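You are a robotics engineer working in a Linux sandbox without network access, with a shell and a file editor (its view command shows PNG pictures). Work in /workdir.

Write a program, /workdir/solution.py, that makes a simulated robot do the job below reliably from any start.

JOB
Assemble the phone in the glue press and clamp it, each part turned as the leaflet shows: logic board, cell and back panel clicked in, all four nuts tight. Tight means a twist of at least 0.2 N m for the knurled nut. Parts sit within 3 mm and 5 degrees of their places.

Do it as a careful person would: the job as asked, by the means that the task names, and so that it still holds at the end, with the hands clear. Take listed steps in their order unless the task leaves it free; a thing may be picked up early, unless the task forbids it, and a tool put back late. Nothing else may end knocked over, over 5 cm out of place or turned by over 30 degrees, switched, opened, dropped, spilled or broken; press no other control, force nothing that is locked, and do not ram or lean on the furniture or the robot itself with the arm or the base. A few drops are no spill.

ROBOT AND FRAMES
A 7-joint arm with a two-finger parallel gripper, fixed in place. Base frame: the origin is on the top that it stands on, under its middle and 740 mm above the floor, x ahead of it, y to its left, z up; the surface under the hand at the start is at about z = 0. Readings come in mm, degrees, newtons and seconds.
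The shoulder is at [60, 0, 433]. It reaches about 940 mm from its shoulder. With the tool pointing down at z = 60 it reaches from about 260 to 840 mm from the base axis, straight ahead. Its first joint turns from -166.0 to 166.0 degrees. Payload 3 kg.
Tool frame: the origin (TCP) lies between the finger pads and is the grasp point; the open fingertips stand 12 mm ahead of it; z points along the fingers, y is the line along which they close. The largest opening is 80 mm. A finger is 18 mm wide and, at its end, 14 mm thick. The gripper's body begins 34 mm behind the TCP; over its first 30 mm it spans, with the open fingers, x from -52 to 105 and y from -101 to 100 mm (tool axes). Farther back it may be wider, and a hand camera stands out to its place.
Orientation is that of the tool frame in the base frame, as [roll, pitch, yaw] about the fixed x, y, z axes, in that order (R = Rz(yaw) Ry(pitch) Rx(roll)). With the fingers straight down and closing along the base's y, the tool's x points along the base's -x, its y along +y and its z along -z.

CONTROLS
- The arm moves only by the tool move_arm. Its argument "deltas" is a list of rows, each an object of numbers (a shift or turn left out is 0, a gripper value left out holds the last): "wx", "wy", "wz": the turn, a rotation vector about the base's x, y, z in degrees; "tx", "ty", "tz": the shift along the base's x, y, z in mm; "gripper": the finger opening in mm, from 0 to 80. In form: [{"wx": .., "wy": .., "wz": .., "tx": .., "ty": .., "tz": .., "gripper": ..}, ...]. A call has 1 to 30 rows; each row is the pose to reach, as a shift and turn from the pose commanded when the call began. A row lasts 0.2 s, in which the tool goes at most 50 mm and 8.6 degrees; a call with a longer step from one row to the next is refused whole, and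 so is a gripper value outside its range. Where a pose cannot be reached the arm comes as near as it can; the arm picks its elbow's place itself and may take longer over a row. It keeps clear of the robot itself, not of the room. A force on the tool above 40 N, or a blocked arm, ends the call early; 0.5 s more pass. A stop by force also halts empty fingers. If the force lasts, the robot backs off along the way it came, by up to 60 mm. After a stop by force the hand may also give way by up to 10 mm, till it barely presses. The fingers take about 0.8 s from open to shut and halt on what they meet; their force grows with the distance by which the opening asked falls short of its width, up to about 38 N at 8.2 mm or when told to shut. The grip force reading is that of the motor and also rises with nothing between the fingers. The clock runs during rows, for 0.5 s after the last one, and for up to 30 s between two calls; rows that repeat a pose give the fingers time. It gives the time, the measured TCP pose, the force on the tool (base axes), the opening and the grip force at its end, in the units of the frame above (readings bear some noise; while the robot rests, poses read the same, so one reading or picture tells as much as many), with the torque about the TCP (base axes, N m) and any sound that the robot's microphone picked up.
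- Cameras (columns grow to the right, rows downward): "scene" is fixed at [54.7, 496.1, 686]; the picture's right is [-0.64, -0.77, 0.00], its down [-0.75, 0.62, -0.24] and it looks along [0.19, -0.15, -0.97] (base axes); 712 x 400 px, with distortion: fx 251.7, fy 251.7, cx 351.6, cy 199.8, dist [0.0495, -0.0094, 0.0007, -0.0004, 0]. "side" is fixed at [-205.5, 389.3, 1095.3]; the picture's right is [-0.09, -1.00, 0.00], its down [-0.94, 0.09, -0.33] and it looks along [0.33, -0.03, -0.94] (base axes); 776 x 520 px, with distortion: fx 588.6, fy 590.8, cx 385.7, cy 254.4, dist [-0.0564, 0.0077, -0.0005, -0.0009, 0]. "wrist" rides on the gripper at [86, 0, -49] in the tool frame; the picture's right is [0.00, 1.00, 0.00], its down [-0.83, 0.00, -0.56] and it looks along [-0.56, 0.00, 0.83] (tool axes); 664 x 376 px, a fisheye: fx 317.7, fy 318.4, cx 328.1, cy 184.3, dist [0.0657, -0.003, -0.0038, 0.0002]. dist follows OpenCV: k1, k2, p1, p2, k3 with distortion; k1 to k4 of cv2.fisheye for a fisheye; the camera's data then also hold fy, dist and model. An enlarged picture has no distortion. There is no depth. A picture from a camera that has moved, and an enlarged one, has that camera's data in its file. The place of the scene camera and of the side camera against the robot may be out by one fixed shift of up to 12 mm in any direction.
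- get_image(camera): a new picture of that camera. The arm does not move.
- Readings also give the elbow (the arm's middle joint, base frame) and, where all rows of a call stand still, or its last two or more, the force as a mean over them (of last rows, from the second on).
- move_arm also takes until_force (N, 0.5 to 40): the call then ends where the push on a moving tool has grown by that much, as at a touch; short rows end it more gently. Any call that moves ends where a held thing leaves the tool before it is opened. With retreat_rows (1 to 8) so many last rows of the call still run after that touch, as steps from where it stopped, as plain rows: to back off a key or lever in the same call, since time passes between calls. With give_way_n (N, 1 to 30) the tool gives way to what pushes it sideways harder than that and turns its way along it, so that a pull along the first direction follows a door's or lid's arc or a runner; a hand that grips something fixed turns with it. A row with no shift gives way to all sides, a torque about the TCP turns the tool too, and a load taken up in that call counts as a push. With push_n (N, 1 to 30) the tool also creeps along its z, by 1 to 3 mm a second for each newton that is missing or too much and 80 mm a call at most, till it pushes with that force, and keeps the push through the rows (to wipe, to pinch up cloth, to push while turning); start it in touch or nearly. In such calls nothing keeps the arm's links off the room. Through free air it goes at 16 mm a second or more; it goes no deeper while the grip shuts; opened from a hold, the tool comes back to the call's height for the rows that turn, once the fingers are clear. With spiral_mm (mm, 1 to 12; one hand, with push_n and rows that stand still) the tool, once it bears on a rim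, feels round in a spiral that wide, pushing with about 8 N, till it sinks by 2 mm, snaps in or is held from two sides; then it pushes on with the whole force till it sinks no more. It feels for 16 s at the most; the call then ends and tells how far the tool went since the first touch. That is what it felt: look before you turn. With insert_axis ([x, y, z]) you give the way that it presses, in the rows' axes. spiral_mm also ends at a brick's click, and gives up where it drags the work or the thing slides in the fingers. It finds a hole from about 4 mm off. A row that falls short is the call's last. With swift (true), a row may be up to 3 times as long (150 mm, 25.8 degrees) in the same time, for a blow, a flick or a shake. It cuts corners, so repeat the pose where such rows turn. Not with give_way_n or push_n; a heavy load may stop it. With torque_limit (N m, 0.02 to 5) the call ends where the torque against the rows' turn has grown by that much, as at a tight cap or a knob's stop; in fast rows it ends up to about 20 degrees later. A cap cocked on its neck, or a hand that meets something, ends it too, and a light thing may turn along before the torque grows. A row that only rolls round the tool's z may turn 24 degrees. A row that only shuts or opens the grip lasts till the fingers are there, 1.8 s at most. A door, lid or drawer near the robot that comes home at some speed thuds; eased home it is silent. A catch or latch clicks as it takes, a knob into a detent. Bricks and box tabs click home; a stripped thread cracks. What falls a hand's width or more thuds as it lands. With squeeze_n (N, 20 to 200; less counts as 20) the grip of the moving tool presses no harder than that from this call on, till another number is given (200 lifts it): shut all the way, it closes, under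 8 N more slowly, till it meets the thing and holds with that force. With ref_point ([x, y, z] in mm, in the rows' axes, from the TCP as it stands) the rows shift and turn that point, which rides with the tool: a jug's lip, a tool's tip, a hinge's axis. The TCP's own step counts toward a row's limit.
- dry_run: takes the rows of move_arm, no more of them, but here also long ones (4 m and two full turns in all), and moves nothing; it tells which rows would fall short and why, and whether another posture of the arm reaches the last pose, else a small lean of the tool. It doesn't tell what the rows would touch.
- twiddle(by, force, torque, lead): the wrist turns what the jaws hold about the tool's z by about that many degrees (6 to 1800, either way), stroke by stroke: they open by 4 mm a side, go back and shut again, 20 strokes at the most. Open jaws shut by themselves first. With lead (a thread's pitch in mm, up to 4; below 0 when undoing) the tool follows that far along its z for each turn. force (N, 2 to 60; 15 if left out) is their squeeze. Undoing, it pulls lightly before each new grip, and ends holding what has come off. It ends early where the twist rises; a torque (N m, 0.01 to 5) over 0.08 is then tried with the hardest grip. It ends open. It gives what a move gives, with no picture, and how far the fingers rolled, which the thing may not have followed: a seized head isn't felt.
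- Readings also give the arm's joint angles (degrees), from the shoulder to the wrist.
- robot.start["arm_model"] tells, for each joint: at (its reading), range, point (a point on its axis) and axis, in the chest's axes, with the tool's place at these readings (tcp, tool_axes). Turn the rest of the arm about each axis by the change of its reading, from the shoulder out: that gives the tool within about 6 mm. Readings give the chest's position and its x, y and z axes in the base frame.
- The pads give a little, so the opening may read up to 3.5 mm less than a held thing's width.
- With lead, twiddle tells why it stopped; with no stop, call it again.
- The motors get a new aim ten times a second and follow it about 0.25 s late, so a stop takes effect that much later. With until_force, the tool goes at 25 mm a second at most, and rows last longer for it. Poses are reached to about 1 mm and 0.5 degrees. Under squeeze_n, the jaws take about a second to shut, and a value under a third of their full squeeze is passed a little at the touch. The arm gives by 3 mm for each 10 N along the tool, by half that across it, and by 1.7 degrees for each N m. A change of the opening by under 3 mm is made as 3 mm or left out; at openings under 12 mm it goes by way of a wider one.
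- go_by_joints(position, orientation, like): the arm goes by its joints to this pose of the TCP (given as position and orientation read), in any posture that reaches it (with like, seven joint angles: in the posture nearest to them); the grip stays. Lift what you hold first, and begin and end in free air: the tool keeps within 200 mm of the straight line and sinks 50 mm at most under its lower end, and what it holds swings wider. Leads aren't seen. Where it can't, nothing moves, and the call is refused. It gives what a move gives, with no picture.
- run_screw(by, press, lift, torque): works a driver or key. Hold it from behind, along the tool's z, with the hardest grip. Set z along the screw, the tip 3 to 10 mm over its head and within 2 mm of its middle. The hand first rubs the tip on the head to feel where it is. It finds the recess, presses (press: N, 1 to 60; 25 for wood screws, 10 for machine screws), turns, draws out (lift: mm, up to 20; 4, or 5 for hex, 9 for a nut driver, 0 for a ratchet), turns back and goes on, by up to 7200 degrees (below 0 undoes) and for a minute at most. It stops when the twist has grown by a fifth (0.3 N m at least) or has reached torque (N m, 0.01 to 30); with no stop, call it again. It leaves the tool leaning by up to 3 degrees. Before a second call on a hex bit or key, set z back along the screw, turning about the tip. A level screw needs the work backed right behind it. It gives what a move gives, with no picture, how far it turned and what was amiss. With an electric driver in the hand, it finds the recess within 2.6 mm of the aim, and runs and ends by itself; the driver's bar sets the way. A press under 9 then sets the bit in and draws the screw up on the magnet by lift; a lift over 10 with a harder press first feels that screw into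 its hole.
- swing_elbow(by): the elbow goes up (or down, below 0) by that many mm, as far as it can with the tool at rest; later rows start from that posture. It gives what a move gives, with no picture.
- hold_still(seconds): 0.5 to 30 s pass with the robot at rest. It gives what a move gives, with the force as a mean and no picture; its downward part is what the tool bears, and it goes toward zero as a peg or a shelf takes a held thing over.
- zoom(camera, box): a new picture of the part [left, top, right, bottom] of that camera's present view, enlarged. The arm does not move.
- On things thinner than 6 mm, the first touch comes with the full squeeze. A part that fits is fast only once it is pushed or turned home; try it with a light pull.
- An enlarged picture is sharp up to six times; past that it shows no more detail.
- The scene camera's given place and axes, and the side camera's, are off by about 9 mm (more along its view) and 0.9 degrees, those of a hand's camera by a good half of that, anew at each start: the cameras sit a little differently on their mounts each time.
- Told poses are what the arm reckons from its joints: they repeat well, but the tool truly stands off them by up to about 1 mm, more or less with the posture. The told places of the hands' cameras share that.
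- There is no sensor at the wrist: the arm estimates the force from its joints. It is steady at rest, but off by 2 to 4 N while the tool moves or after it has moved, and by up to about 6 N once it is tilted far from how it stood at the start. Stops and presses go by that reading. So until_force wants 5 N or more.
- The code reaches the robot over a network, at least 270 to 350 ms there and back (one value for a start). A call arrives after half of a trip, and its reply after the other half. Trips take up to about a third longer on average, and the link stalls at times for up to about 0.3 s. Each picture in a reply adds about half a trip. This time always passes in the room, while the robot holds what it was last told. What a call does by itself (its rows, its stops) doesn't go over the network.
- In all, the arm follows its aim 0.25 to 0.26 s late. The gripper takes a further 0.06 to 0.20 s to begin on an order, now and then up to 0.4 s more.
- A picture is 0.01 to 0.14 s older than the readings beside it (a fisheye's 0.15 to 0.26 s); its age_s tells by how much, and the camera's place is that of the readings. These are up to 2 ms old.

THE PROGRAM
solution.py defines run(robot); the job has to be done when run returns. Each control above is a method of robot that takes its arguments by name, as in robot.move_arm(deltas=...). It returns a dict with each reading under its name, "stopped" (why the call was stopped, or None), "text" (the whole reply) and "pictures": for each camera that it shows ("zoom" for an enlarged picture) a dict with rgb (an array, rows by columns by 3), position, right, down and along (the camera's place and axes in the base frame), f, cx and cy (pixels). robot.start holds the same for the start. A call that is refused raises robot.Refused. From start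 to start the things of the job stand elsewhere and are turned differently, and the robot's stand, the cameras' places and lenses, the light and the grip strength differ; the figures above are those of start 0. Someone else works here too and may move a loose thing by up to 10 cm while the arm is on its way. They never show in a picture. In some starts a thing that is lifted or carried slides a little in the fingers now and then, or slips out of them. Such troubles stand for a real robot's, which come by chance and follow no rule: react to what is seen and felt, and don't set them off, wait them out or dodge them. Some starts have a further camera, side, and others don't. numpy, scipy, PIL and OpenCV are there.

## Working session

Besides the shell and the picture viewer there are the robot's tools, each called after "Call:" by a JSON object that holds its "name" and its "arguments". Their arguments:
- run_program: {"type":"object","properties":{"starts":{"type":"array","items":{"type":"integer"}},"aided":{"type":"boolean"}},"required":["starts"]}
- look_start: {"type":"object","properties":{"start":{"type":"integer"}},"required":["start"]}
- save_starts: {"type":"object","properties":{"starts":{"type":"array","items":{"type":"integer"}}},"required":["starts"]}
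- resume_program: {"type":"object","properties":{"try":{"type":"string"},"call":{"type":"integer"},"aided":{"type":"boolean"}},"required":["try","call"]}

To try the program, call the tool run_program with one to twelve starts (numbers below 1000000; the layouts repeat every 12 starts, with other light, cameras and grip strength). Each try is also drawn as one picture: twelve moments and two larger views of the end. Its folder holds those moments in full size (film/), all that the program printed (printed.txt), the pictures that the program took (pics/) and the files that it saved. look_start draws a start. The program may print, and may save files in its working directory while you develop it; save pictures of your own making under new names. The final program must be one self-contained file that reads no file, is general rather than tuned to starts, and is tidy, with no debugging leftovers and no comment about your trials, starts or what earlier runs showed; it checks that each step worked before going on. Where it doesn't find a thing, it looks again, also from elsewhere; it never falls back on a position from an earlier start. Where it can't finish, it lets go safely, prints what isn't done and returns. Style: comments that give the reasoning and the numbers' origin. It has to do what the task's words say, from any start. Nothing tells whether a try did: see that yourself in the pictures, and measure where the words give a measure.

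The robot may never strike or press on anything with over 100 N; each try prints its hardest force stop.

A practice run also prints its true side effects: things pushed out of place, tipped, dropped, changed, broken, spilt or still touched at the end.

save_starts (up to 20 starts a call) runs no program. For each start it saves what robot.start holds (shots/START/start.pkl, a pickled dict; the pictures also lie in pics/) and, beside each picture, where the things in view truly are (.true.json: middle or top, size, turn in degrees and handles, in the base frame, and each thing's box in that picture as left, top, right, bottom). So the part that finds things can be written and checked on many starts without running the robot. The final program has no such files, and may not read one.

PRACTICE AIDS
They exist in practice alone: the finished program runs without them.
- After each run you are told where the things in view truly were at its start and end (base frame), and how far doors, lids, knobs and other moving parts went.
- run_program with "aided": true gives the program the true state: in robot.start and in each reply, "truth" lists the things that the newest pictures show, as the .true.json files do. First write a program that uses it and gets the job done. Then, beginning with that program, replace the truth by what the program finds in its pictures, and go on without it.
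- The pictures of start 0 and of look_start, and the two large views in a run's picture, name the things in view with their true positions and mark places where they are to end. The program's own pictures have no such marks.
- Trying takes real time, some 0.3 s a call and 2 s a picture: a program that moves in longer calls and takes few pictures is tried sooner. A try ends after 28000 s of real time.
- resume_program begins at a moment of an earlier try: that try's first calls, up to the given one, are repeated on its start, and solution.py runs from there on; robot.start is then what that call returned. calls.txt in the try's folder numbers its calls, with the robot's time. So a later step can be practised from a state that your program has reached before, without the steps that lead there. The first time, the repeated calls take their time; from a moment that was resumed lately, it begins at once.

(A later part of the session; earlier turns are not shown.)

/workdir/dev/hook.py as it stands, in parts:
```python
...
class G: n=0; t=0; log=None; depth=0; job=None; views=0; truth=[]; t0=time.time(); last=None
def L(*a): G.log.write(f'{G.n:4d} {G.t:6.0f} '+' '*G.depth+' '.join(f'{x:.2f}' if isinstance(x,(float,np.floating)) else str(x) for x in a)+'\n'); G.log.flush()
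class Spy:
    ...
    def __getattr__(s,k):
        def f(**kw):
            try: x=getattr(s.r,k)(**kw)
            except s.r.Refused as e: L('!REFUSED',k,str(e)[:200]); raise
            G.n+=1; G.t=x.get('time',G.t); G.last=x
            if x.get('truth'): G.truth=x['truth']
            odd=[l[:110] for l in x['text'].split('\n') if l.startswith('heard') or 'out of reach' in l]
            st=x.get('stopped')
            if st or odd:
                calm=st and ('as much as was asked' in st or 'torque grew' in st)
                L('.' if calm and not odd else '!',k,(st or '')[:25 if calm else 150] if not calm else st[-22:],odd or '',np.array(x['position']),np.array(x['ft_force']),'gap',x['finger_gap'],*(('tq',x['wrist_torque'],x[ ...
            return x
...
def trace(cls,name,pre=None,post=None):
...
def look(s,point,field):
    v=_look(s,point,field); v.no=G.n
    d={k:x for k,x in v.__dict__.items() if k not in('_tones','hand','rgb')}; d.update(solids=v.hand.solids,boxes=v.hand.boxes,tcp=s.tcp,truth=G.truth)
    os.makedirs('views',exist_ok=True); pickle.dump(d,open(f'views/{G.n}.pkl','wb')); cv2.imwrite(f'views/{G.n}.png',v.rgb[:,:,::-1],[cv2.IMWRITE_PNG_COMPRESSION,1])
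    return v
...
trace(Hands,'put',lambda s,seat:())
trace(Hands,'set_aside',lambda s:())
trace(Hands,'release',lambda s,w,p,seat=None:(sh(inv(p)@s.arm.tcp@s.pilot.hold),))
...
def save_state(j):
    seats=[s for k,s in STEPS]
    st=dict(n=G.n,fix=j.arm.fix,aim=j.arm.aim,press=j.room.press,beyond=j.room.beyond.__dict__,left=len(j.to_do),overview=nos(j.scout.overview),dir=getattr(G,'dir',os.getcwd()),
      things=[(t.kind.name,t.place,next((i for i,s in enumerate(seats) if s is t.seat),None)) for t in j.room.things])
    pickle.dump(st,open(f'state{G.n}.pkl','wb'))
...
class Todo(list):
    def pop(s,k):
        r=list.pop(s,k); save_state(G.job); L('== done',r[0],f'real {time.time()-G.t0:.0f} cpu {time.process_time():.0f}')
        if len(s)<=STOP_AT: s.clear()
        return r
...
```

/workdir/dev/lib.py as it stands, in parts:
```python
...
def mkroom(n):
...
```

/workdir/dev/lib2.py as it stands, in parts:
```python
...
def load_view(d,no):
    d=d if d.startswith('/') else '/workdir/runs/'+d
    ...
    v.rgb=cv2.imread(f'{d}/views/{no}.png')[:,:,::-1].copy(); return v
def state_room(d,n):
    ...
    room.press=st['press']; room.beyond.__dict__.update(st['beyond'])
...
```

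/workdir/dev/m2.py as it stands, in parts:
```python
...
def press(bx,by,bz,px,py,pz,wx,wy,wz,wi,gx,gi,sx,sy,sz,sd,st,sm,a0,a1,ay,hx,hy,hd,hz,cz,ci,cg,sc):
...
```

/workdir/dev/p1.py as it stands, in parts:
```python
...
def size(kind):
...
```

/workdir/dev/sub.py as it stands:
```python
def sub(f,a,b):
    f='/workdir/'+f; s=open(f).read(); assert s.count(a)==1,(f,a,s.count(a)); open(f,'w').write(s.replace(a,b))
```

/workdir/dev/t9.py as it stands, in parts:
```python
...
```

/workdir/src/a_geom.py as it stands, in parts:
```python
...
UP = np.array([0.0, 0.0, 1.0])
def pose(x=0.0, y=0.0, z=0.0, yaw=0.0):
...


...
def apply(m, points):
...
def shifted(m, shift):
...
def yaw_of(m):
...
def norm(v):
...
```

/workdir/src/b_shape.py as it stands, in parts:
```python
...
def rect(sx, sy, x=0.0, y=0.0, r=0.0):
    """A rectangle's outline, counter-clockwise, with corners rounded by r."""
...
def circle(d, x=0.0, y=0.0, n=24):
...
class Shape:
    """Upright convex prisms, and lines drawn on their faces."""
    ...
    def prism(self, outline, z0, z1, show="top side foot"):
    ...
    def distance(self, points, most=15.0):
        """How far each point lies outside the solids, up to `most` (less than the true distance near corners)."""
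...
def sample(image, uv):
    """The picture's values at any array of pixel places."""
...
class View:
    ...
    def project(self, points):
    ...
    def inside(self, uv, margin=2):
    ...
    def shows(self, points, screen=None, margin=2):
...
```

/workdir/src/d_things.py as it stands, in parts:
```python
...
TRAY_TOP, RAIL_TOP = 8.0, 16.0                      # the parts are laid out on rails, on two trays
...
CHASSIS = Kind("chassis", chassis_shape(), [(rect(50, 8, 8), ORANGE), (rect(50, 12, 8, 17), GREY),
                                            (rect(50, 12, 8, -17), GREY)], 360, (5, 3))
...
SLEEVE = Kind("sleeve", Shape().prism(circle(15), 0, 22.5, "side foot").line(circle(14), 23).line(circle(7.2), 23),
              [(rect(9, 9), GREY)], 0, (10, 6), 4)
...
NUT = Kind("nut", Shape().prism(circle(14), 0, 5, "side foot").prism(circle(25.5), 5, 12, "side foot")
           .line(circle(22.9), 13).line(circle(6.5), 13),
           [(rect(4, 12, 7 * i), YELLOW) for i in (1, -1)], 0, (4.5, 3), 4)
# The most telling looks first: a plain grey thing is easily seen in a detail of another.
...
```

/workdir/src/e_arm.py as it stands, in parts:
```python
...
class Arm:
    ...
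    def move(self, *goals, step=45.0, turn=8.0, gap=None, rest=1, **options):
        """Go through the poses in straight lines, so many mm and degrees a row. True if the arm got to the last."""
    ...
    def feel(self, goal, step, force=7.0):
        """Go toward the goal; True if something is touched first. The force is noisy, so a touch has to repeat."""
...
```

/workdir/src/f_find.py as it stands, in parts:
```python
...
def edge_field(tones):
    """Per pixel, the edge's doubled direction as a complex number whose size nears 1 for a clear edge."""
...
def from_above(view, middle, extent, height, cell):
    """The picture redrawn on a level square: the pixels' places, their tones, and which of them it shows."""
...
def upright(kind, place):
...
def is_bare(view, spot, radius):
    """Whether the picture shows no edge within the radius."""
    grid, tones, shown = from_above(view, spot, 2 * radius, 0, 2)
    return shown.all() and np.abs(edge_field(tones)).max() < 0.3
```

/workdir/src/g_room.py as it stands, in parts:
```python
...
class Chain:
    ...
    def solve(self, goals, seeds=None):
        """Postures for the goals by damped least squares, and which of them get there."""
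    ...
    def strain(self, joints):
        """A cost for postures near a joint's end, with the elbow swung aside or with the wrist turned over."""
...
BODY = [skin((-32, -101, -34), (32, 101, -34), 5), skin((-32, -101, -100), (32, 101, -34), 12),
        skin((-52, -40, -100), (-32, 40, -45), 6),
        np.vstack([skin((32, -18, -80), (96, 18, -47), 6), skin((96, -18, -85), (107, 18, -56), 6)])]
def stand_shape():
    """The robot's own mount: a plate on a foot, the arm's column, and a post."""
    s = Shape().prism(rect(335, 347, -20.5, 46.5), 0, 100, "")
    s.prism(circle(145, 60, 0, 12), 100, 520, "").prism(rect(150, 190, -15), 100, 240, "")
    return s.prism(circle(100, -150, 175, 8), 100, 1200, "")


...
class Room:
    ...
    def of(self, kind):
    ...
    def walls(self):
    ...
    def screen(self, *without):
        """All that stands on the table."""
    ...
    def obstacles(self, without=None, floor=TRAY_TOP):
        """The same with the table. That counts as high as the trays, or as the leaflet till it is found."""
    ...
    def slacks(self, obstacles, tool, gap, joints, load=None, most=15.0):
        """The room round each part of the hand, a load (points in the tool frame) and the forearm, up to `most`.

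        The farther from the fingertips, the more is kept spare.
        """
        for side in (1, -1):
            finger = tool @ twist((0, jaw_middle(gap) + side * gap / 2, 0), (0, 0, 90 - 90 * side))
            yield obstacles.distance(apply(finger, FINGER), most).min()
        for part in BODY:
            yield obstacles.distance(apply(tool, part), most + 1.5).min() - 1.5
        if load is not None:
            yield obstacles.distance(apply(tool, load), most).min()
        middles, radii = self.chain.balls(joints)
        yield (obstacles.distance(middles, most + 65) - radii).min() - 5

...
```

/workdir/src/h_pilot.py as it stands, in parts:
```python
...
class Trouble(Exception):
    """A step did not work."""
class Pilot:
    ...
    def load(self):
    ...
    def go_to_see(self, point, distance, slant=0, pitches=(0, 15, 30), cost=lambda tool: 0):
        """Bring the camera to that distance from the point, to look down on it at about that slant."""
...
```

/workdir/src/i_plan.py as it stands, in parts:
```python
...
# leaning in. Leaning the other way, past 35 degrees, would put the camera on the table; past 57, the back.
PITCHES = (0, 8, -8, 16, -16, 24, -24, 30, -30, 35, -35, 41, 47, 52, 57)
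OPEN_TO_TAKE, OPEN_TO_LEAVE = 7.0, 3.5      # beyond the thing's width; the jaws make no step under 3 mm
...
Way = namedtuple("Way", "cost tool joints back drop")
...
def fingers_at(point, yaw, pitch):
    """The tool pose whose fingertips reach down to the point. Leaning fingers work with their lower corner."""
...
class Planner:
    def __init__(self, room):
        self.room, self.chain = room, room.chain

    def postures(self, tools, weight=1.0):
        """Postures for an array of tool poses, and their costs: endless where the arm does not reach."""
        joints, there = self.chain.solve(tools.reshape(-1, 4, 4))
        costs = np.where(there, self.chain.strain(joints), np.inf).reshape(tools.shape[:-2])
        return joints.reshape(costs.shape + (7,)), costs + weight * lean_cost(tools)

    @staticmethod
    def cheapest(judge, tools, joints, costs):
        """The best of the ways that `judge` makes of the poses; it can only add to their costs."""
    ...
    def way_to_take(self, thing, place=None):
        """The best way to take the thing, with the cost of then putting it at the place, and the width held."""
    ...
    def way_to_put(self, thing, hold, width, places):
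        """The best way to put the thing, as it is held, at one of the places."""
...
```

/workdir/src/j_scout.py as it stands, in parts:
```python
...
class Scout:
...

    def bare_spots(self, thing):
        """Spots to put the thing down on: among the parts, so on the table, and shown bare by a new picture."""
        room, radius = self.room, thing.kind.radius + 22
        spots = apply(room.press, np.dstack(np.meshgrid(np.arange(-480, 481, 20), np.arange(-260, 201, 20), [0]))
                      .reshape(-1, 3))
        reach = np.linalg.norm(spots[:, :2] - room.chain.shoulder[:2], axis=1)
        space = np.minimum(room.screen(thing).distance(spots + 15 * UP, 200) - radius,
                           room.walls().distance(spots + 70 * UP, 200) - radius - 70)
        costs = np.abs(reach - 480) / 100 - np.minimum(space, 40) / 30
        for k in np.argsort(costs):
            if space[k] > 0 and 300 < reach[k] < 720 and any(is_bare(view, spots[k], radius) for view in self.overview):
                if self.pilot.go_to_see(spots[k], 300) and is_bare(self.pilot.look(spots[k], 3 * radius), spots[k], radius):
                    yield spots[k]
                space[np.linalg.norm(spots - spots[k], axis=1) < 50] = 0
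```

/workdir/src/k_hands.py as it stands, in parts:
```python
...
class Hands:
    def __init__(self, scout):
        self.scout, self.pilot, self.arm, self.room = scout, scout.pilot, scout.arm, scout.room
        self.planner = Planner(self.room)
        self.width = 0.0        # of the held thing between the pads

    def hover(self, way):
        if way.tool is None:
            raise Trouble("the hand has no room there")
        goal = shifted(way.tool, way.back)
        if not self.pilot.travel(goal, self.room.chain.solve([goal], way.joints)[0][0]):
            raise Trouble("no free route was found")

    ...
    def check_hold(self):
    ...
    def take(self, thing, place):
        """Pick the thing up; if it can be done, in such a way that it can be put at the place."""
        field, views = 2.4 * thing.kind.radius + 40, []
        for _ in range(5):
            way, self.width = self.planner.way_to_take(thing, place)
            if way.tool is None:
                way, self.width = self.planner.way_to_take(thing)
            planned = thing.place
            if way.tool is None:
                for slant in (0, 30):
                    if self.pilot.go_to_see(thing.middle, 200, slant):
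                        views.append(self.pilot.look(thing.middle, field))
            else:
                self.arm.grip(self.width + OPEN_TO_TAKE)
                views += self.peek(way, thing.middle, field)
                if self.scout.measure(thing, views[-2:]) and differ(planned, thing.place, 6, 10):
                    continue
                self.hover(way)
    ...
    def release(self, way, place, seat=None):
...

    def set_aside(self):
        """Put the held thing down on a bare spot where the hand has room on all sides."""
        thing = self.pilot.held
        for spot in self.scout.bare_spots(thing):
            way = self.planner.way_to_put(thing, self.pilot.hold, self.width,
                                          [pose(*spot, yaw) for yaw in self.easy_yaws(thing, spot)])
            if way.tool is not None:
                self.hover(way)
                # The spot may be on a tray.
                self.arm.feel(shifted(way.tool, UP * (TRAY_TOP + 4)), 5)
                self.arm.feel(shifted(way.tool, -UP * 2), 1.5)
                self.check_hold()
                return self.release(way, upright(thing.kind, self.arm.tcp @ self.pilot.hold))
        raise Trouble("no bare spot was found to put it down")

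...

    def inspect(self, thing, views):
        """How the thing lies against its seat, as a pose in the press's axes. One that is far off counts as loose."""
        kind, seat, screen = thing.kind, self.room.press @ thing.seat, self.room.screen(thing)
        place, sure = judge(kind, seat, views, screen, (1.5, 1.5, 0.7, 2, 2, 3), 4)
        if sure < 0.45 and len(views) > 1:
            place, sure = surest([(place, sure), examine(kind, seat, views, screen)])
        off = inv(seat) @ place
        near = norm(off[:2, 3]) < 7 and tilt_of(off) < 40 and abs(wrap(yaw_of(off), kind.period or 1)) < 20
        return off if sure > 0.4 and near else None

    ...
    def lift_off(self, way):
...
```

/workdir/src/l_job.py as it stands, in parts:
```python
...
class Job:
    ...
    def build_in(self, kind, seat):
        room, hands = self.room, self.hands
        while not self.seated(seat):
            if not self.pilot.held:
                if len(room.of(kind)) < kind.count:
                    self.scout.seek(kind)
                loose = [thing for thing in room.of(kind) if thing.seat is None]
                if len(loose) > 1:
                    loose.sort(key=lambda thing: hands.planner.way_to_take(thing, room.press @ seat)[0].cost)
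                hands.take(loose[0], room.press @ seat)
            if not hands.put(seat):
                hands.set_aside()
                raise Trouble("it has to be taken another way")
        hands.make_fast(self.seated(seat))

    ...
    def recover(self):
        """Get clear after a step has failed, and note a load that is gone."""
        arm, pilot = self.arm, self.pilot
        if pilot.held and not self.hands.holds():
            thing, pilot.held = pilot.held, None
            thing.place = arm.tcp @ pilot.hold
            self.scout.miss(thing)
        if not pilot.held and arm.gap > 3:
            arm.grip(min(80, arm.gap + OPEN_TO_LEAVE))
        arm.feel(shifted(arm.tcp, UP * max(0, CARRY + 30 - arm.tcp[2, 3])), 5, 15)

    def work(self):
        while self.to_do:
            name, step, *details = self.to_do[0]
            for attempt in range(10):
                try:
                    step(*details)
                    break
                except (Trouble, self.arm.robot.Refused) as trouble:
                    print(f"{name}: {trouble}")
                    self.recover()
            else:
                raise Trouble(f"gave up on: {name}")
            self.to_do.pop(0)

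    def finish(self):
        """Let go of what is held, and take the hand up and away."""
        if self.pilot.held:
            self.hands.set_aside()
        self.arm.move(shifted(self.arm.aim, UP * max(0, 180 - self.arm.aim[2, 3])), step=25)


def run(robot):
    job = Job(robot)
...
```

```bash
cd /workdir && cat > /tmp/t.py <<'E'
exec(open('/workdir/dev/lib2.py').read())
D=load('/workdir/runs/024_start8/self.pkl')
plate=Shape().prism(rect(335,347,-20.5,46.5),0,100,''); col=Shape().prism(circle(145,60,0,12),100,520,'').prism(rect(150,190,-15),100,240,'')
room=Room(load('/workdir/shots/8/start.pkl'))
import re
R=[]
for T,q,s,t in D:
    a=np.array(list(room.slacks(plate,T,22,q,most=100))); b=np.array(list(room.slacks(col,T,22,q,most=100)))
    f=lambda a:[min(a[:2]),min(a[2:5]),a[5],a[6]]
    k='ok' if 'every' in t else 'NO' if 'no clear' in t else 'body' if 'body' in t else 'joint'
    R.append((k,np.r_[f(a),f(b)],q,T,float(re.findall(r'short by ([\d.]+)',t)[0]) if k!='ok' else 0))
for r in R:
    if r[0]=='NO': print(r[0],r[1].round(),r[2].round(),r[3][:3,3].round(),r[4])
ok=np.array([r[1] for r in R if r[0]=='ok']); print('ok least'); print(np.sort(ok,0)[:5].round())
print('ok q4',np.sort([r[2][3] for r in R if r[0]=='ok'])[-8:].round())
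for r in sorted([r for r in R if r[0]=='body'],key=lambda r:r[4])[:25]: print(r[0],r[1].round(),r[2].round(),r[3][:3,3].round(),r[4])
E
python3 /tmp/t.py
```

```text
NO [12. 14. 54. 79. 65.  8. 70. 51.] [-19.  22.  -2. 166. -56.  42.   8.] [ 184. -116.  100.] 13.0
NO [44.  1. 67. 66. 74. 10. 93. 25.] [-31.  20.   3. 168.  94.  28. -16.] [235. -62.  89.] 197.0
NO [ 7. 13. 34. 64. 31. 48. 13. 60.] [-14.  27.   0. 166.   2.  34.  -1.] [175. -26.  79.] 15.0
NO [40. 31. 40. 75. 52. 53.  4. 28.] [ 11.  23.   1. 172.  35.  17. -16.] [204.  17.  79.] 226.0
NO [ 51.  62.  78. 100.  71.   7.  89.  55.] [ -4.  14.   4. 164. 150.  -2. -47.] [236. -43. 130.] 156.0
NO [33. 18. 52. 74. 50. 33. 15. 20.] [ 11.  18. -12. 172.  58.  26. -20.] [207.  -9.  97.] 219.0
ok least
[[ 0.  0.  0. 14. 30.  3.  8.  3.]
 [ 3.  2.  9. 29. 31. 11. 20.  4.]
 [ 4.  3. 11. 29. 40. 14. 34.  5.]
 [ 5.  3. 14. 34. 54. 15. 36.  6.]
 [ 6.  4. 16. 35. 62. 16. 37.  6.]]
ok q4 [172. 172. 172. 172. 172. 172. 172. 172.]
body [100. 100. 100. 100. 100. 100. 100.  16.] [ -9. -36.   2. 171.  45.  45.  74.] [380.  17. 330.] 7.0
body [100. 100. 100. 100. 100. 100. 100.  25.] [ -42.  -47.   12.  166. -129.  -21.  -52.] [375. -65. 413.] 27.0
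body [100. 100. 100. 100. 100.  99. 100.  26.] [ 78. -32.   2. 171.  62.  57.  51.] [  6. 307. 326.] 29.0
body [100. 100. 100. 100. 100. 100. 100.  12.] [ -35.  -50.   12.  166. -136.  -20.  -42.] [364. -42. 408.] 32.0
body [100. 100. 100. 100. 100.  85. 100.  48.] [ 51. -10.   3. 168.  84.  46.  30.] [180. 302. 234.] 57.0
body [100. 100. 100. 100. 100.  93. 100.  34.] [-119.  -25.    2.  170.   66.   54.   46.] [  13. -317.  302.] 70.0
body [ 65.  92. 100. 100. 100.  70. 100.  47.] [ 84.  -2.   3. 169.  88.  28.  28.] [ 61. 292. 180.] 71.0
body [ 70.  67. 100. 100. 100.  34. 100.  37.] [-107.   11.   11.  169.   72.   -2.   38.] [ -49. -236.  135.] 81.0
body [ 43.  29.  98.  83.  75.  46. 100.  21.] [-119.   19.   -4.  169.  -70.   10. -154.] [ -15. -187.   91.] 81.0
body [100. 100. 100. 100. 100. 100. 100.  65.] [-19.   1.   3. 165.  77.  30.  28.] [362. -61. 177.] 84.0
body [100. 100. 100. 100. 100.  82. 100.  36.] [-108.  -22.    2.  167.   49.   67.   35.] [  97. -277.  296.] 88.0
body [100. 100. 100. 100. 100.  42. 100.  75.] [-124.  -46.    1.  161.   32.  101.   40.] [  62. -212.  438.] 99.0
body [100. 100. 100. 100. 100.  65. 100.  43.] [-131.  -23.    2.  166.   44.   71.   34.] [  -7. -263.  307.] 99.0
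body [ 65.  24.  54.  86. 100.  96. 100.  64.] [ 54.  22.   5. 155. 101.  12.  11.] [244. 243.  94.] 100.0
body [100. 100. 100. 100. 100.  87. 100.  45.] [-96.  -8.   3. 170.  98.  42.  26.] [ 112. -319.  222.] 106.0
body [100. 100. 100. 100.  70.  51.  83.  26.] [ 45. -18.   1. 169.  32.  71.  20.] [129. 197. 262.] 110.0
body [ 67.  73. 100. 100. 100.  83. 100.  64.] [-48.   5.   2. 168.  55.  18.  24.] [ 245. -211.  150.] 111.0
body [100. 100. 100. 100.  89.  27. 100.  39.] [-123.  -55.    1.  167.   36.  100.   47.] [  86. -202.  431.] 113.0
body [100. 100. 100. 100.  82.  15. 100.   5.] [-152.  -65.    7.  172.   43.  104.   50.] [  29. -194.  424.] 113.0
body [100. 100. 100. 100. 100.  72. 100.  58.] [-20.  -1.   2. 165.  43.  58.  15.] [299.  13. 202.] 113.0
body [100.  59. 100. 100. 100.  75. 100.  63.] [ 27.   6.   4. 167. 113.  26.  13.] [293. 153. 147.] 114.0
body [ 77.  57.  98. 100. 100. 100. 100. 100.] [ 34.  17.   3. 154.  71.  48.  11.] [253. 259. 137.] 114.0
body [ 23.  67.  80. 100.  85.  28.  69.  47.] [  63.   13.   11.  166.  122.   -3. -152.] [183. 166. 135.] 115.0
body [ 65.  69.  82. 100.  97.  30.  94.  37.] [-82.  11.  10. 169.  95.  -2.  -0.] [  47. -232.  137.] 117.0
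body [ 44.  18.  61.  83. 100.  79. 100.  65.] [ 46.  17.   4. 161. 110.  28.   3.] [224. 233. 106.] 120.0
```

```bash
cd /workdir && ls runs/022_start8/state*; grep -v REFUSED runs/022_start8/log.txt | head -14 | cut -c1-180; cat > /tmp/t.py <<'E'
exec(open('/workdir/dev/lib2.py').read())
d='022_start8'; f=glob.glob(f'runs/{d}/state*')[0]; n=int(f.split('state')[1][:-4]); st=pickle.load(open(f,'rb'))
room=state_room(d,n); V=[load_view(d,k) for k in st['overview']]; thing=room.of(CHASSIS)[0]
radius=thing.kind.radius+22
spots = apply(room.press, np.dstack(np.meshgrid(np.arange(-480, 481, 20), np.arange(-260, 201, 20), [0])).reshape(-1, 3))
reach = np.linalg.norm(spots[:, :2] - room.chain.shoulder[:2], axis=1)
space = np.minimum(room.screen(thing).distance(spots + 15 * UP, 200) - radius, room.walls().distance(spots + 70 * UP, 200) - radius - 70)
ok=(space>0)&(reach>300)&(reach<720); print(ok.sum())
for k in np.flatnonzero(ok)[::3]:
    o=[]
    for v in V:
        g,t,s=from_above(v,spots[k],2*radius,0,2)
        if s.all(): o.append(round(float(np.abs(edge_field(t)).max()),2))
    print(spots[k].round(),o)
im=np.zeros((700,600,3),np.uint8)
for v in V:
    g=np.dstack(np.meshgrid(np.arange(600)*2-300,700-np.arange(700)*2,[0])).astype(float); uv=v.project(g); m=v.inside(uv,20); im[m]=sample(v.rgb,uv)[m][:,::-1]
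for p in spots[ok]: cv2.circle(im,(int((p[0]+300)/2),int((700-p[1])/2)),2,(0,255,0),-1)
cv2.imwrite('v/a.png',im)
E
python3 /tmp/t.py
```

```text
runs/022_start8/state57.pkl
  37     79 calibrate_camera -> [-3.4   1.1  -1.94 -0.02 -0.14  0.03] [230.59 -99.57  -0.02   0.     0.   -90.05] sup[0.95, 0.96, 0.97]/5 sure 0.00 [7s]
  57    109 take_stock -> [39, 41, 43, 45, 47, 49, 51, 53, 55, 57] [('back', 344, 276, 16, -81, 0), ('chas', 371, 119, 16, -80, 0), ('pres', 241, -303, 16, -95, 0), ('cell', 207, 2
  57    109 == start real 208 cpu 76
  57    109 take chassis
  57    109  way_to_take -> NONE w 0  [5s]
  57    109  way_to_take -> cost 0.0 lean 0 drop 0.0 q [ 21  38   0 156   0 -15 -79] w 58.00 [  0.  -1.  15. 180.   0.   0.] 
  61    146  measure -> True [61] [370.37 118.3   15.69   0.02  -0.01 -80.5 ] sup[0.65, 1.0, 1.0]/4 sure 1.00 
  63    149  measure -> True [61, 63] [370.46 118.51  15.94   0.03  -0.05 -80.48] sup[0.67, 0.99, 0.99]/4 sure 0.99 
  66    156  settle -> False [-0.12 -0.05  0.06] [0.03 0.14 0.08] 
  68    160  grasp -> gap 57.00 58.00 31.50 
  68    160 put
  68    160  way_to_put -> NONE 
  68    160 set_aside
  68    160 ! set_aside raised Trouble('no bare spot was found to put it down')
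88
[-29. 381.  -0.] []
[ -30. -459.   -0.] []
[ -30. -519.   -0.] []
[ -30. -579.   -0.] []
[ -10. -439.   -0.] []
[ -10. -499.   -0.] []
[ -10. -559.   -0.] []
[  10. -419.   -0.] []
[  10. -479.   -0.] []
[  10. -539.   -0.] [0.99]
[ 31. 381.  -0.] []
[  30. -459.   -0.] []
[  30. -519.   -0.] [0.99]
[  30. -579.   -0.] []
[  50. -439.   -0.] []
[  50. -499.   -0.] [0.99]
[  50. -559.   -0.] [0.99]
[  70. -439.   -0.] [0.99]
[  70. -499.   -0.] [0.99]
[  70. -559.   -0.] [0.99]
[  90. -499.   -0.] [0.99]
[  90. -559.   -0.] [0.99]
[ 110. -519.   -0.] [0.99]
[ 110. -579.   -0.] [0.99]
[ 130. -539.   -0.] [0.99]
[ 150. -520.   -0.] [0.99]
[ 150. -580.   -0.] [0.99]
[ 170. -580.   -0.] [0.99]
[ 190. -580.   -0.] [0.99]
[ 210. -580.   -0.] [0.99]
```

View /workdir/v/a.png

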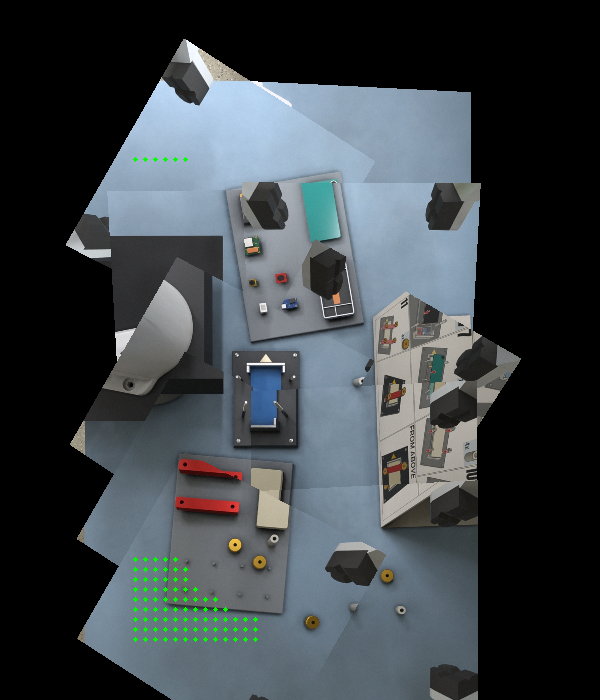

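```bash
cd /workdir && cat > /tmp/e.py <<'E'
exec(open('dev/sub.py').read())
# stand margins
sub('src/g_room.py','s.prism(circle(145, 60, 0, 12), 100, 520, "")','s.prism(circle(165, 60, 0, 12), 100, 520, "")')
sub('src/g_room.py','''        if load is not None:
            yield obstacles''','''        yield self.stand.distance(apply(tool, BODY[-1]), most + 17).min() - 17      # the robot's own rule
        if load is not None:
            yield obstacles''')
# travel
sub('src/h_pilot.py','''        for _ in range(5):
            spare = min(min(self.room.slacks(obstacles, t, arm.gap, q, load, 9))
                        for t, q in ((arm.tcp, arm.joints), (goal, joints))) - 1.5
            route = self.route(arm.joints, joints, clear)
''','''        for _ in range(5):
            for most in (9, 4):
                spare = min(min(self.room.slacks(obstacles, t, arm.gap, q, load, most))
                            for t, q in ((arm.tcp, arm.joints), (goal, joints))) - 1.5
                if route := self.route(arm.joints, joints, clear):
                    break
''')
# shunning
sub('src/i_plan.py','''        self.room, self.chain = room, room.chain

    def postures(self, tools, weight=1.0):
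        """Postures for an array of tool poses, and their costs: endless where the arm does not reach."""
        joints, there = self.chain.solve(tools.reshape(-1, 4, 4))
        costs = np.where(there, self.chain.strain(joints), np.inf).reshape(tools.shape[:-2])
''','''        self.room, self.chain = room, room.chain
        self.failed = []        # tool poses that did not work: the next try should be a different one

    def postures(self, tools, weight=1.0):
        """Postures for an array of tool poses, and their costs: endless where the arm does not reach."""
        joints, there = self.chain.solve(tools.reshape(-1, 4, 4))
        costs = np.where(there, self.chain.strain(joints), np.inf).reshape(tools.shape[:-2])
        for tool in self.failed:
            costs += 4 * np.exp(-(((tools - tool)[..., :3, :] / (0.4, 0.4, 0.4, 25)) ** 2).sum((-2, -1)))
''')
sub('src/k_hands.py','''        self.width = 0.0        # of the held thing between the pads

    def hover(self, way):
        if way.tool is None:
            raise Trouble("the hand has no room there")
''','''        self.width = 0.0        # of the held thing between the pads
        self.latest = None      # the way last tried

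    def hover(self, way):
        if way.tool is None:
            raise Trouble("the hand has no room there")
        self.latest = way
''')
sub('src/l_job.py','''        arm, pilot = self.arm, self.pilot
        if pilot.held and not''','''        arm, pilot = self.arm, self.pilot
        if self.hands.latest:
            self.hands.planner.failed.append(self.hands.latest.tool)
        if pilot.held and not''')
sub('src/l_job.py','''            self.to_do.pop(0)
''','''            self.to_do.pop(0)
            self.hands.latest, self.hands.planner.failed = None, []
''')
# set aside
s=open('src/k_hands.py').read()
a=s.index('    def set_aside('); b=s.index('    def inspect(')
s=s[:a]+'''    def set_aside(self, goal=None):
        """Put the held thing down, where it lay or on a bare spot, so that it can be taken anew for the goal."""
        arm, thing = self.arm, self.pilot.held
        origin = thing.place
        for place in self.places_aside(thing):
            way = self.planner.way_to_put(thing, self.pilot.hold, self.width, [place])
            thing.place = place
            useful = way.cost < 9 and (goal is None or self.planner.way_to_take(thing, goal)[0].cost < 16)
            thing.place = origin
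            if useful:
                self.hover(way)
                # A bare spot may be on a tray.
                touches = (arm.feel(shifted(way.tool, UP * (TRAY_TOP + 4)), 5)
                           or arm.feel(shifted(way.tool, -UP * (5 + way.drop)), 1.5))
                self.check_hold()
                if touches:
                    return self.release(way, upright(thing.kind, arm.tcp @ self.pilot.hold))
                self.lift_off(way)
        raise Trouble("no place was found to put it down")

    def places_aside(self, thing):
        """The thing's rails, if it came from there; then bare spots, with it facing the arm as the press does."""
        def bearing(point):
            return np.degrees(np.arctan2(*(point - self.room.chain.shoulder)[1::-1]))

        if abs(thing.place[2, 3] - RAIL_TOP) < 3:
            yield thing.place
        for spot in self.scout.bare_spots(thing):
            yaw = yaw_of(self.room.press) + bearing(spot) - bearing(self.room.press[:3, 3])
            yield from (pose(*spot, yaw + turn) for turn in ((0, 45, -45) if thing.kind.period else (0,)))

    def let_go(self):
        """Lower the held thing till it touches, wherever that is, and let go."""
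        self.arm.feel(shifted(self.arm.aim, -UP * self.arm.aim[2, 3]), 4)
        self.release(Way(0, None, None, 60 * UP, 0), self.arm.tcp @ self.pilot.hold)

'''+s[b:]
open('src/k_hands.py','w').write(s)
s=open('src/j_scout.py').read()
a=s.index('    def bare_spots(')
s=s[:a]+'''    def bare_spots(self, thing):
        """Spots on the table with room for the thing and the hand, which a new picture shows to be bare."""
        room, radius = self.room, thing.kind.radius + 8
        spots = np.dstack(np.meshgrid(np.arange(-540, 541, 30), np.arange(-270, 361, 30), [0])).reshape(-1, 3)
        spots = apply(room.press, spots)
        reach = np.linalg.norm(spots[:, :2] - room.chain.shoulder[:2], axis=1)
        space = np.minimum(room.screen(thing).distance(spots + 10 * UP, 200) - radius - 20,
                           room.walls().distance(spots + 70 * UP, 200) - radius - 70)
        costs = np.abs(reach - 480) / 100 - np.minimum(space, 60) / 30
        left = [k for k in np.argsort(costs) if space[k] > 0 and 280 < reach[k] < 740]
        while left:
            middle = spots[left[0]]
            near = [k for k in left if norm(spots[k] - middle) < 100]
            left = [k for k in left if k not in near]
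            if self.pilot.go_to_see(middle, 330):
                view = self.pilot.look(middle, 200 + 2 * radius)
                yield from [spots[k] for k in near if is_bare(view, spots[k], radius)][:6:2]
'''
open('src/j_scout.py','w').write(s)
sub('src/f_find.py','''    grid, tones, shown = from_above(view, spot, 2 * radius, 0, 2)
    return shown.all() and np.abs(edge_field(tones)).max() < 0.3''','''    grid, tones, _ = from_above(view, spot, 2 * radius, 0, 2)
    within = np.linalg.norm(grid - spot, axis=2) < radius
    return view.shows(grid[within]).all() and np.abs(edge_field(tones))[within].max() < 0.3''')
sub('src/l_job.py','hands.set_aside()\n                raise','hands.set_aside(room.press @ seat)\n                raise')
sub('src/l_job.py','''        if self.pilot.held:
            self.hands.set_aside()
        self.arm.move(''','''        try:
            if self.pilot.held:
                self.hands.set_aside()
        except Trouble:
            self.hands.let_go()
        self.arm.move(''')
sub('dev/hook.py',"L('!REFUSED',k,str(e)[:200])","L('!REFUSED',k,str(e)[:30],G.last['joint angles'],np.round(kw.get('like',0)),np.round(kw.get('position',0)))")
sub('dev/hook.py',"trace(Hands,'set_aside',lambda s:())","trace(Hands,'set_aside',lambda s,g=None:())")
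E
python3 /tmp/e.py; python3 dev/build.py dev/hook.py; export OMP_NUM_THREADS=1; (python3 dev/t9.py 0 5 7 > /tmp/a.txt &  python3 dev/t9.py 8 9 4 > /tmp/b.txt; wait); cat /tmp/a.txt /tmp/b.txt
```

```text
0 20  chas:0 came:5d12 buzz:3d5 spea:5d12 port:5d13 logi:5d13 cell:3p8d4 back:4p16 pres:0 slee:0 slee:0 slee:1 slee:0 bar:2 bar:0 nut:1 nut:1 nut:1 nut:NONE(inf)
5 24  chas:0 came:5d12 buzz:3d5 spea:5d12 port:5d13 logi:5d13 cell:2d4 back:6p16d3 pres:0 slee:NONE(inf) slee:3p8 slee:1 slee:0 bar:2 bar:1 nut:3p8 nut:4p24 nut:2p8 nut:1
7 21  chas:1 came:11p30d12 buzz:10p24d6 spea:7p8d12 port:8p8d13 logi:11p24d13 cell:5d4 back:1 pres:1 slee:0 slee:1 slee:3p16 slee:0 bar:2 bar:0 nut:3p8 nut:2p8 nut:7p30 nut:1
8 32  chas:NONE(0) came:10p16d12 buzz:8p30d6 spea:8p16d12 port:8p16d13 logi:11p24d13 cell:6p16d4 back:12p16d10 pres:6p16d3 slee:3p16 slee:4p24 slee:13p35 slee:1 bar:5p24 bar:3 nut:4p16 nut:3p16 nut:7p16 nut:2p8
9 24  chas:0 came:5d12 buzz:3d5 spea:5d12 port:5d13 logi:5d13 cell:4p8d4 back:7p8d10 pres:0 slee:3p16 slee:0 slee:0 slee:0 bar:0 bar:0 nut:1 nut:1 nut:0 nut:0
4 25  chas:0 came:5d12 buzz:3d5 spea:5d12 port:5d13 logi:5d13 cell:2d4 back:2p8 pres:0 slee:0 slee:2p8 slee:0 slee:0 bar:2 bar:1 nut:1 nut:3p24 nut:5p30 nut:5p24
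```

```bash
cd /workdir && grep -A8 "lean 41" runs/022_start0/log.txt | tail -9 | cut -c1-150; cat > /tmp/t.py <<'E'
exec(open('/workdir/dev/lib2.py').read())
for n,kind,at,yaw in ((5,SLEEVE,(166,48),185),(0,NUT,(51,241.5),270)):
    room=mkroom(n); th=min(room.of(kind),key=lambda t:norm(t.place[:2,3]-at)); th.place=pose(*at,0); obs=room.obstacles()
    for pitch in (35,41,47,52,57,62):
        for bite in kind.bites:
            T=fingers_at((*at,kind.top-bite),yaw,pitch); q=room.chain.solve([T])[0][0]
            print(n,pitch,bite,np.array(list(room.slacks(obs,T,kind.size[0]+7,q,most=30))).round(1))
E
python3 /tmp/t.py
```

```text
 662   1191  way_to_put -> cost 6.0 lean 41 drop 0.0 q [ 59  42   0 116   0  63   0] 
 666   1195  measure_hold -> True [666] [ 0.6   0.13  0.47 -0.29  0.55 -0.  ] sup[0.77]/1 sure 0.00
 667   1195  measure_press -> True [664, 667] [231.96 400.47   0.24 -90.1 ] sup[0.94]/1 sure 0.00 
 671   1202  settle -> False [ 0.06 -0.12  0.2 ] [-0.1   0.06 -0.05] 
 672   1204  . move_arm  along as the tool got  [279.5 364.4  76.4] [ 0.1 -0.8  0.8] gap 23.90
 673   1206  . move_arm  along as the tool got  [279.5 364.4  76.4] [-0.1 -0.4  1.1] gap 23.90
 673   1206  release [  0.8   -0.19   1.11  -0.    -0.21 -30.05]
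 676   1209 inspect -> [676] [-0.05 -0.27  0.73 -0.21  2.07 -0.85] sup[0.8]/1 sure 0.80 
 676   1209 == done nut in its place real 1019 cpu 176
5 35 10 [  2.9   3.7   2.9   2.9  12.  -25.1 -40.6   8.4]
5 35 6 [  2.9   3.7   2.9   2.9  12.3 -25.1 -40.6   8.4]
5 41 10 [  2.9   3.7   7.6   6.9   9.  -13.1 -28.6  20.9]
5 41 6 [  2.9   3.7   8.5   8.5   9.4 -13.1 -28.6  22.4]
5 47 10 [  3.    3.7   5.1   5.1   8.6  -0.6 -16.1  30. ]
5 47 6 [  3.    3.8   6.9   6.2   8.6  -0.6 -16.1  30. ]
5 52 10 [ 2.9  3.6  0.7  0.7  5.2  9.8 -5.7 30. ]
5 52 6 [ 2.9  3.6  4.7  4.7  8.2  9.8 -5.7 30. ]
5 57 10 [ 2.9  3.7 -3.7 -3.7 -1.  17.1  1.6 24.4]
5 57 6 [ 3.   3.7  0.3  0.3  3.  19.3  3.8 24.8]
5 62 10 [ 2.9  3.7 -7.8 -7.4 -7.2 21.9  6.4 18.1]
5 62 6 [ 2.9  3.7 -4.2 -4.2 -3.2 24.6  9.1 19.1]
0 35 4.5 [  1.    1.   14.2  14.2   8.1  -2.2 -17.7  17.4]
0 35 3 [  2.5   2.5  14.2  14.2   8.1  -2.2 -17.7  18.9]
0 41 4.5 [  1.    1.   14.6  14.6   3.7   1.9 -13.6  23.6]
0 41 3 [  2.5   2.5  16.1  16.1   4.5   2.8 -12.7  23.6]
0 47 4.5 [ 1.   1.  13.2 13.2 -0.7  7.1 -8.4 30. ]
0 47 3 [ 2.5  2.5 13.2 13.2  0.4  8.5 -7.  30. ]
0 52 4.5 [ 1.   1.   9.7  9.7 -4.6 12.3 -3.2 30. ]
0 52 3 [ 2.5  2.5 11.2 11.2 -3.1 13.8 -1.7 30. ]
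0 57 4.5 [ 1.   1.   5.3  5.3 -6.  17.4  1.9 28.3]
0 57 3 [ 2.5  2.5  6.8  6.8 -6.  18.9  3.4 29.8]
0 62 4.5 [  1.    1.    0.8   0.8 -11.7  23.3   7.8  16.5]
0 62 3 [  2.5   2.5   2.3   2.3 -10.2  23.8   8.3  18. ]
```

```bash
cd /workdir && cat > /tmp/e.py <<'E'
exec(open('dev/sub.py').read())
sub('src/g_room.py','''        yield self.stand.distance(apply(tool, BODY[-1]), most + 17).min() - 17      # the robot's own rule
''','')
sub('src/g_room.py','''    s.prism(circle(165, 60, 0, 12), 100, 520, "").prism(rect(150, 190, -15), 100, 240, "")
''','''    s.prism(circle(165, 60, 0, 12), 100, 520, "").prism(circle(185, 60, 0, 12), 100, 240, "")
    s.prism(rect(150, 190, -15), 100, 240, "")
''')
sub('src/g_room.py','''a plate on a foot, the arm's column, and a post."""''','''a plate on a foot, the arm's column with the 10 to 20 mm it keeps clear, and a post."""''')
sub('src/i_plan.py','41, 47, 52, 57)','41, 46, 50, 54, 57)')
sub('src/d_things.py','0, (4.5, 3), 4)','0, (4.2, 3), 4)')
E
python3 /tmp/e.py; python3 dev/build.py dev/hook.py; export OMP_NUM_THREADS=1; (python3 dev/t9.py 0 5 > /tmp/a.txt &  python3 dev/t9.py 8 11 > /tmp/b.txt; wait); cat /tmp/a.txt /tmp/b.txt
```

```text
0 23  chas:0 came:5d12 buzz:3d5 spea:5d12 port:5d13 logi:5d13 cell:3p8d4 back:4p16 pres:0 slee:0 slee:0 slee:1 slee:0 bar:2 bar:0 nut:1 nut:1 nut:1 nut:10p41
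5 23  chas:0 came:5d12 buzz:3d5 spea:5d12 port:5d13 logi:5d13 cell:2d4 back:6p16d3 pres:0 slee:15p54 slee:3p8 slee:1 slee:0 bar:2 bar:1 nut:3p8 nut:4p24 nut:2p8 nut:1
8 31  chas:NONE(0) came:9p24d12 buzz:7p24d6 spea:8p16d12 port:8p8d13 logi:10p24d13 cell:6p16d4 back:12p16d10 pres:6p16d3 slee:3p16 slee:4p24 slee:13p35 slee:1 bar:5p24 bar:3 nut:4p16 nut:3p16 nut:7p16 nut:2p8
11 27  chas:0 came:5d12 buzz:3d5 spea:5d12 port:5d13 logi:5d13 cell:2d4 back:0 pres:0 slee:0 slee:1 slee:0 slee:0 bar:3 bar:1 nut:2p8 nut:1 nut:1 nut:6p30
```

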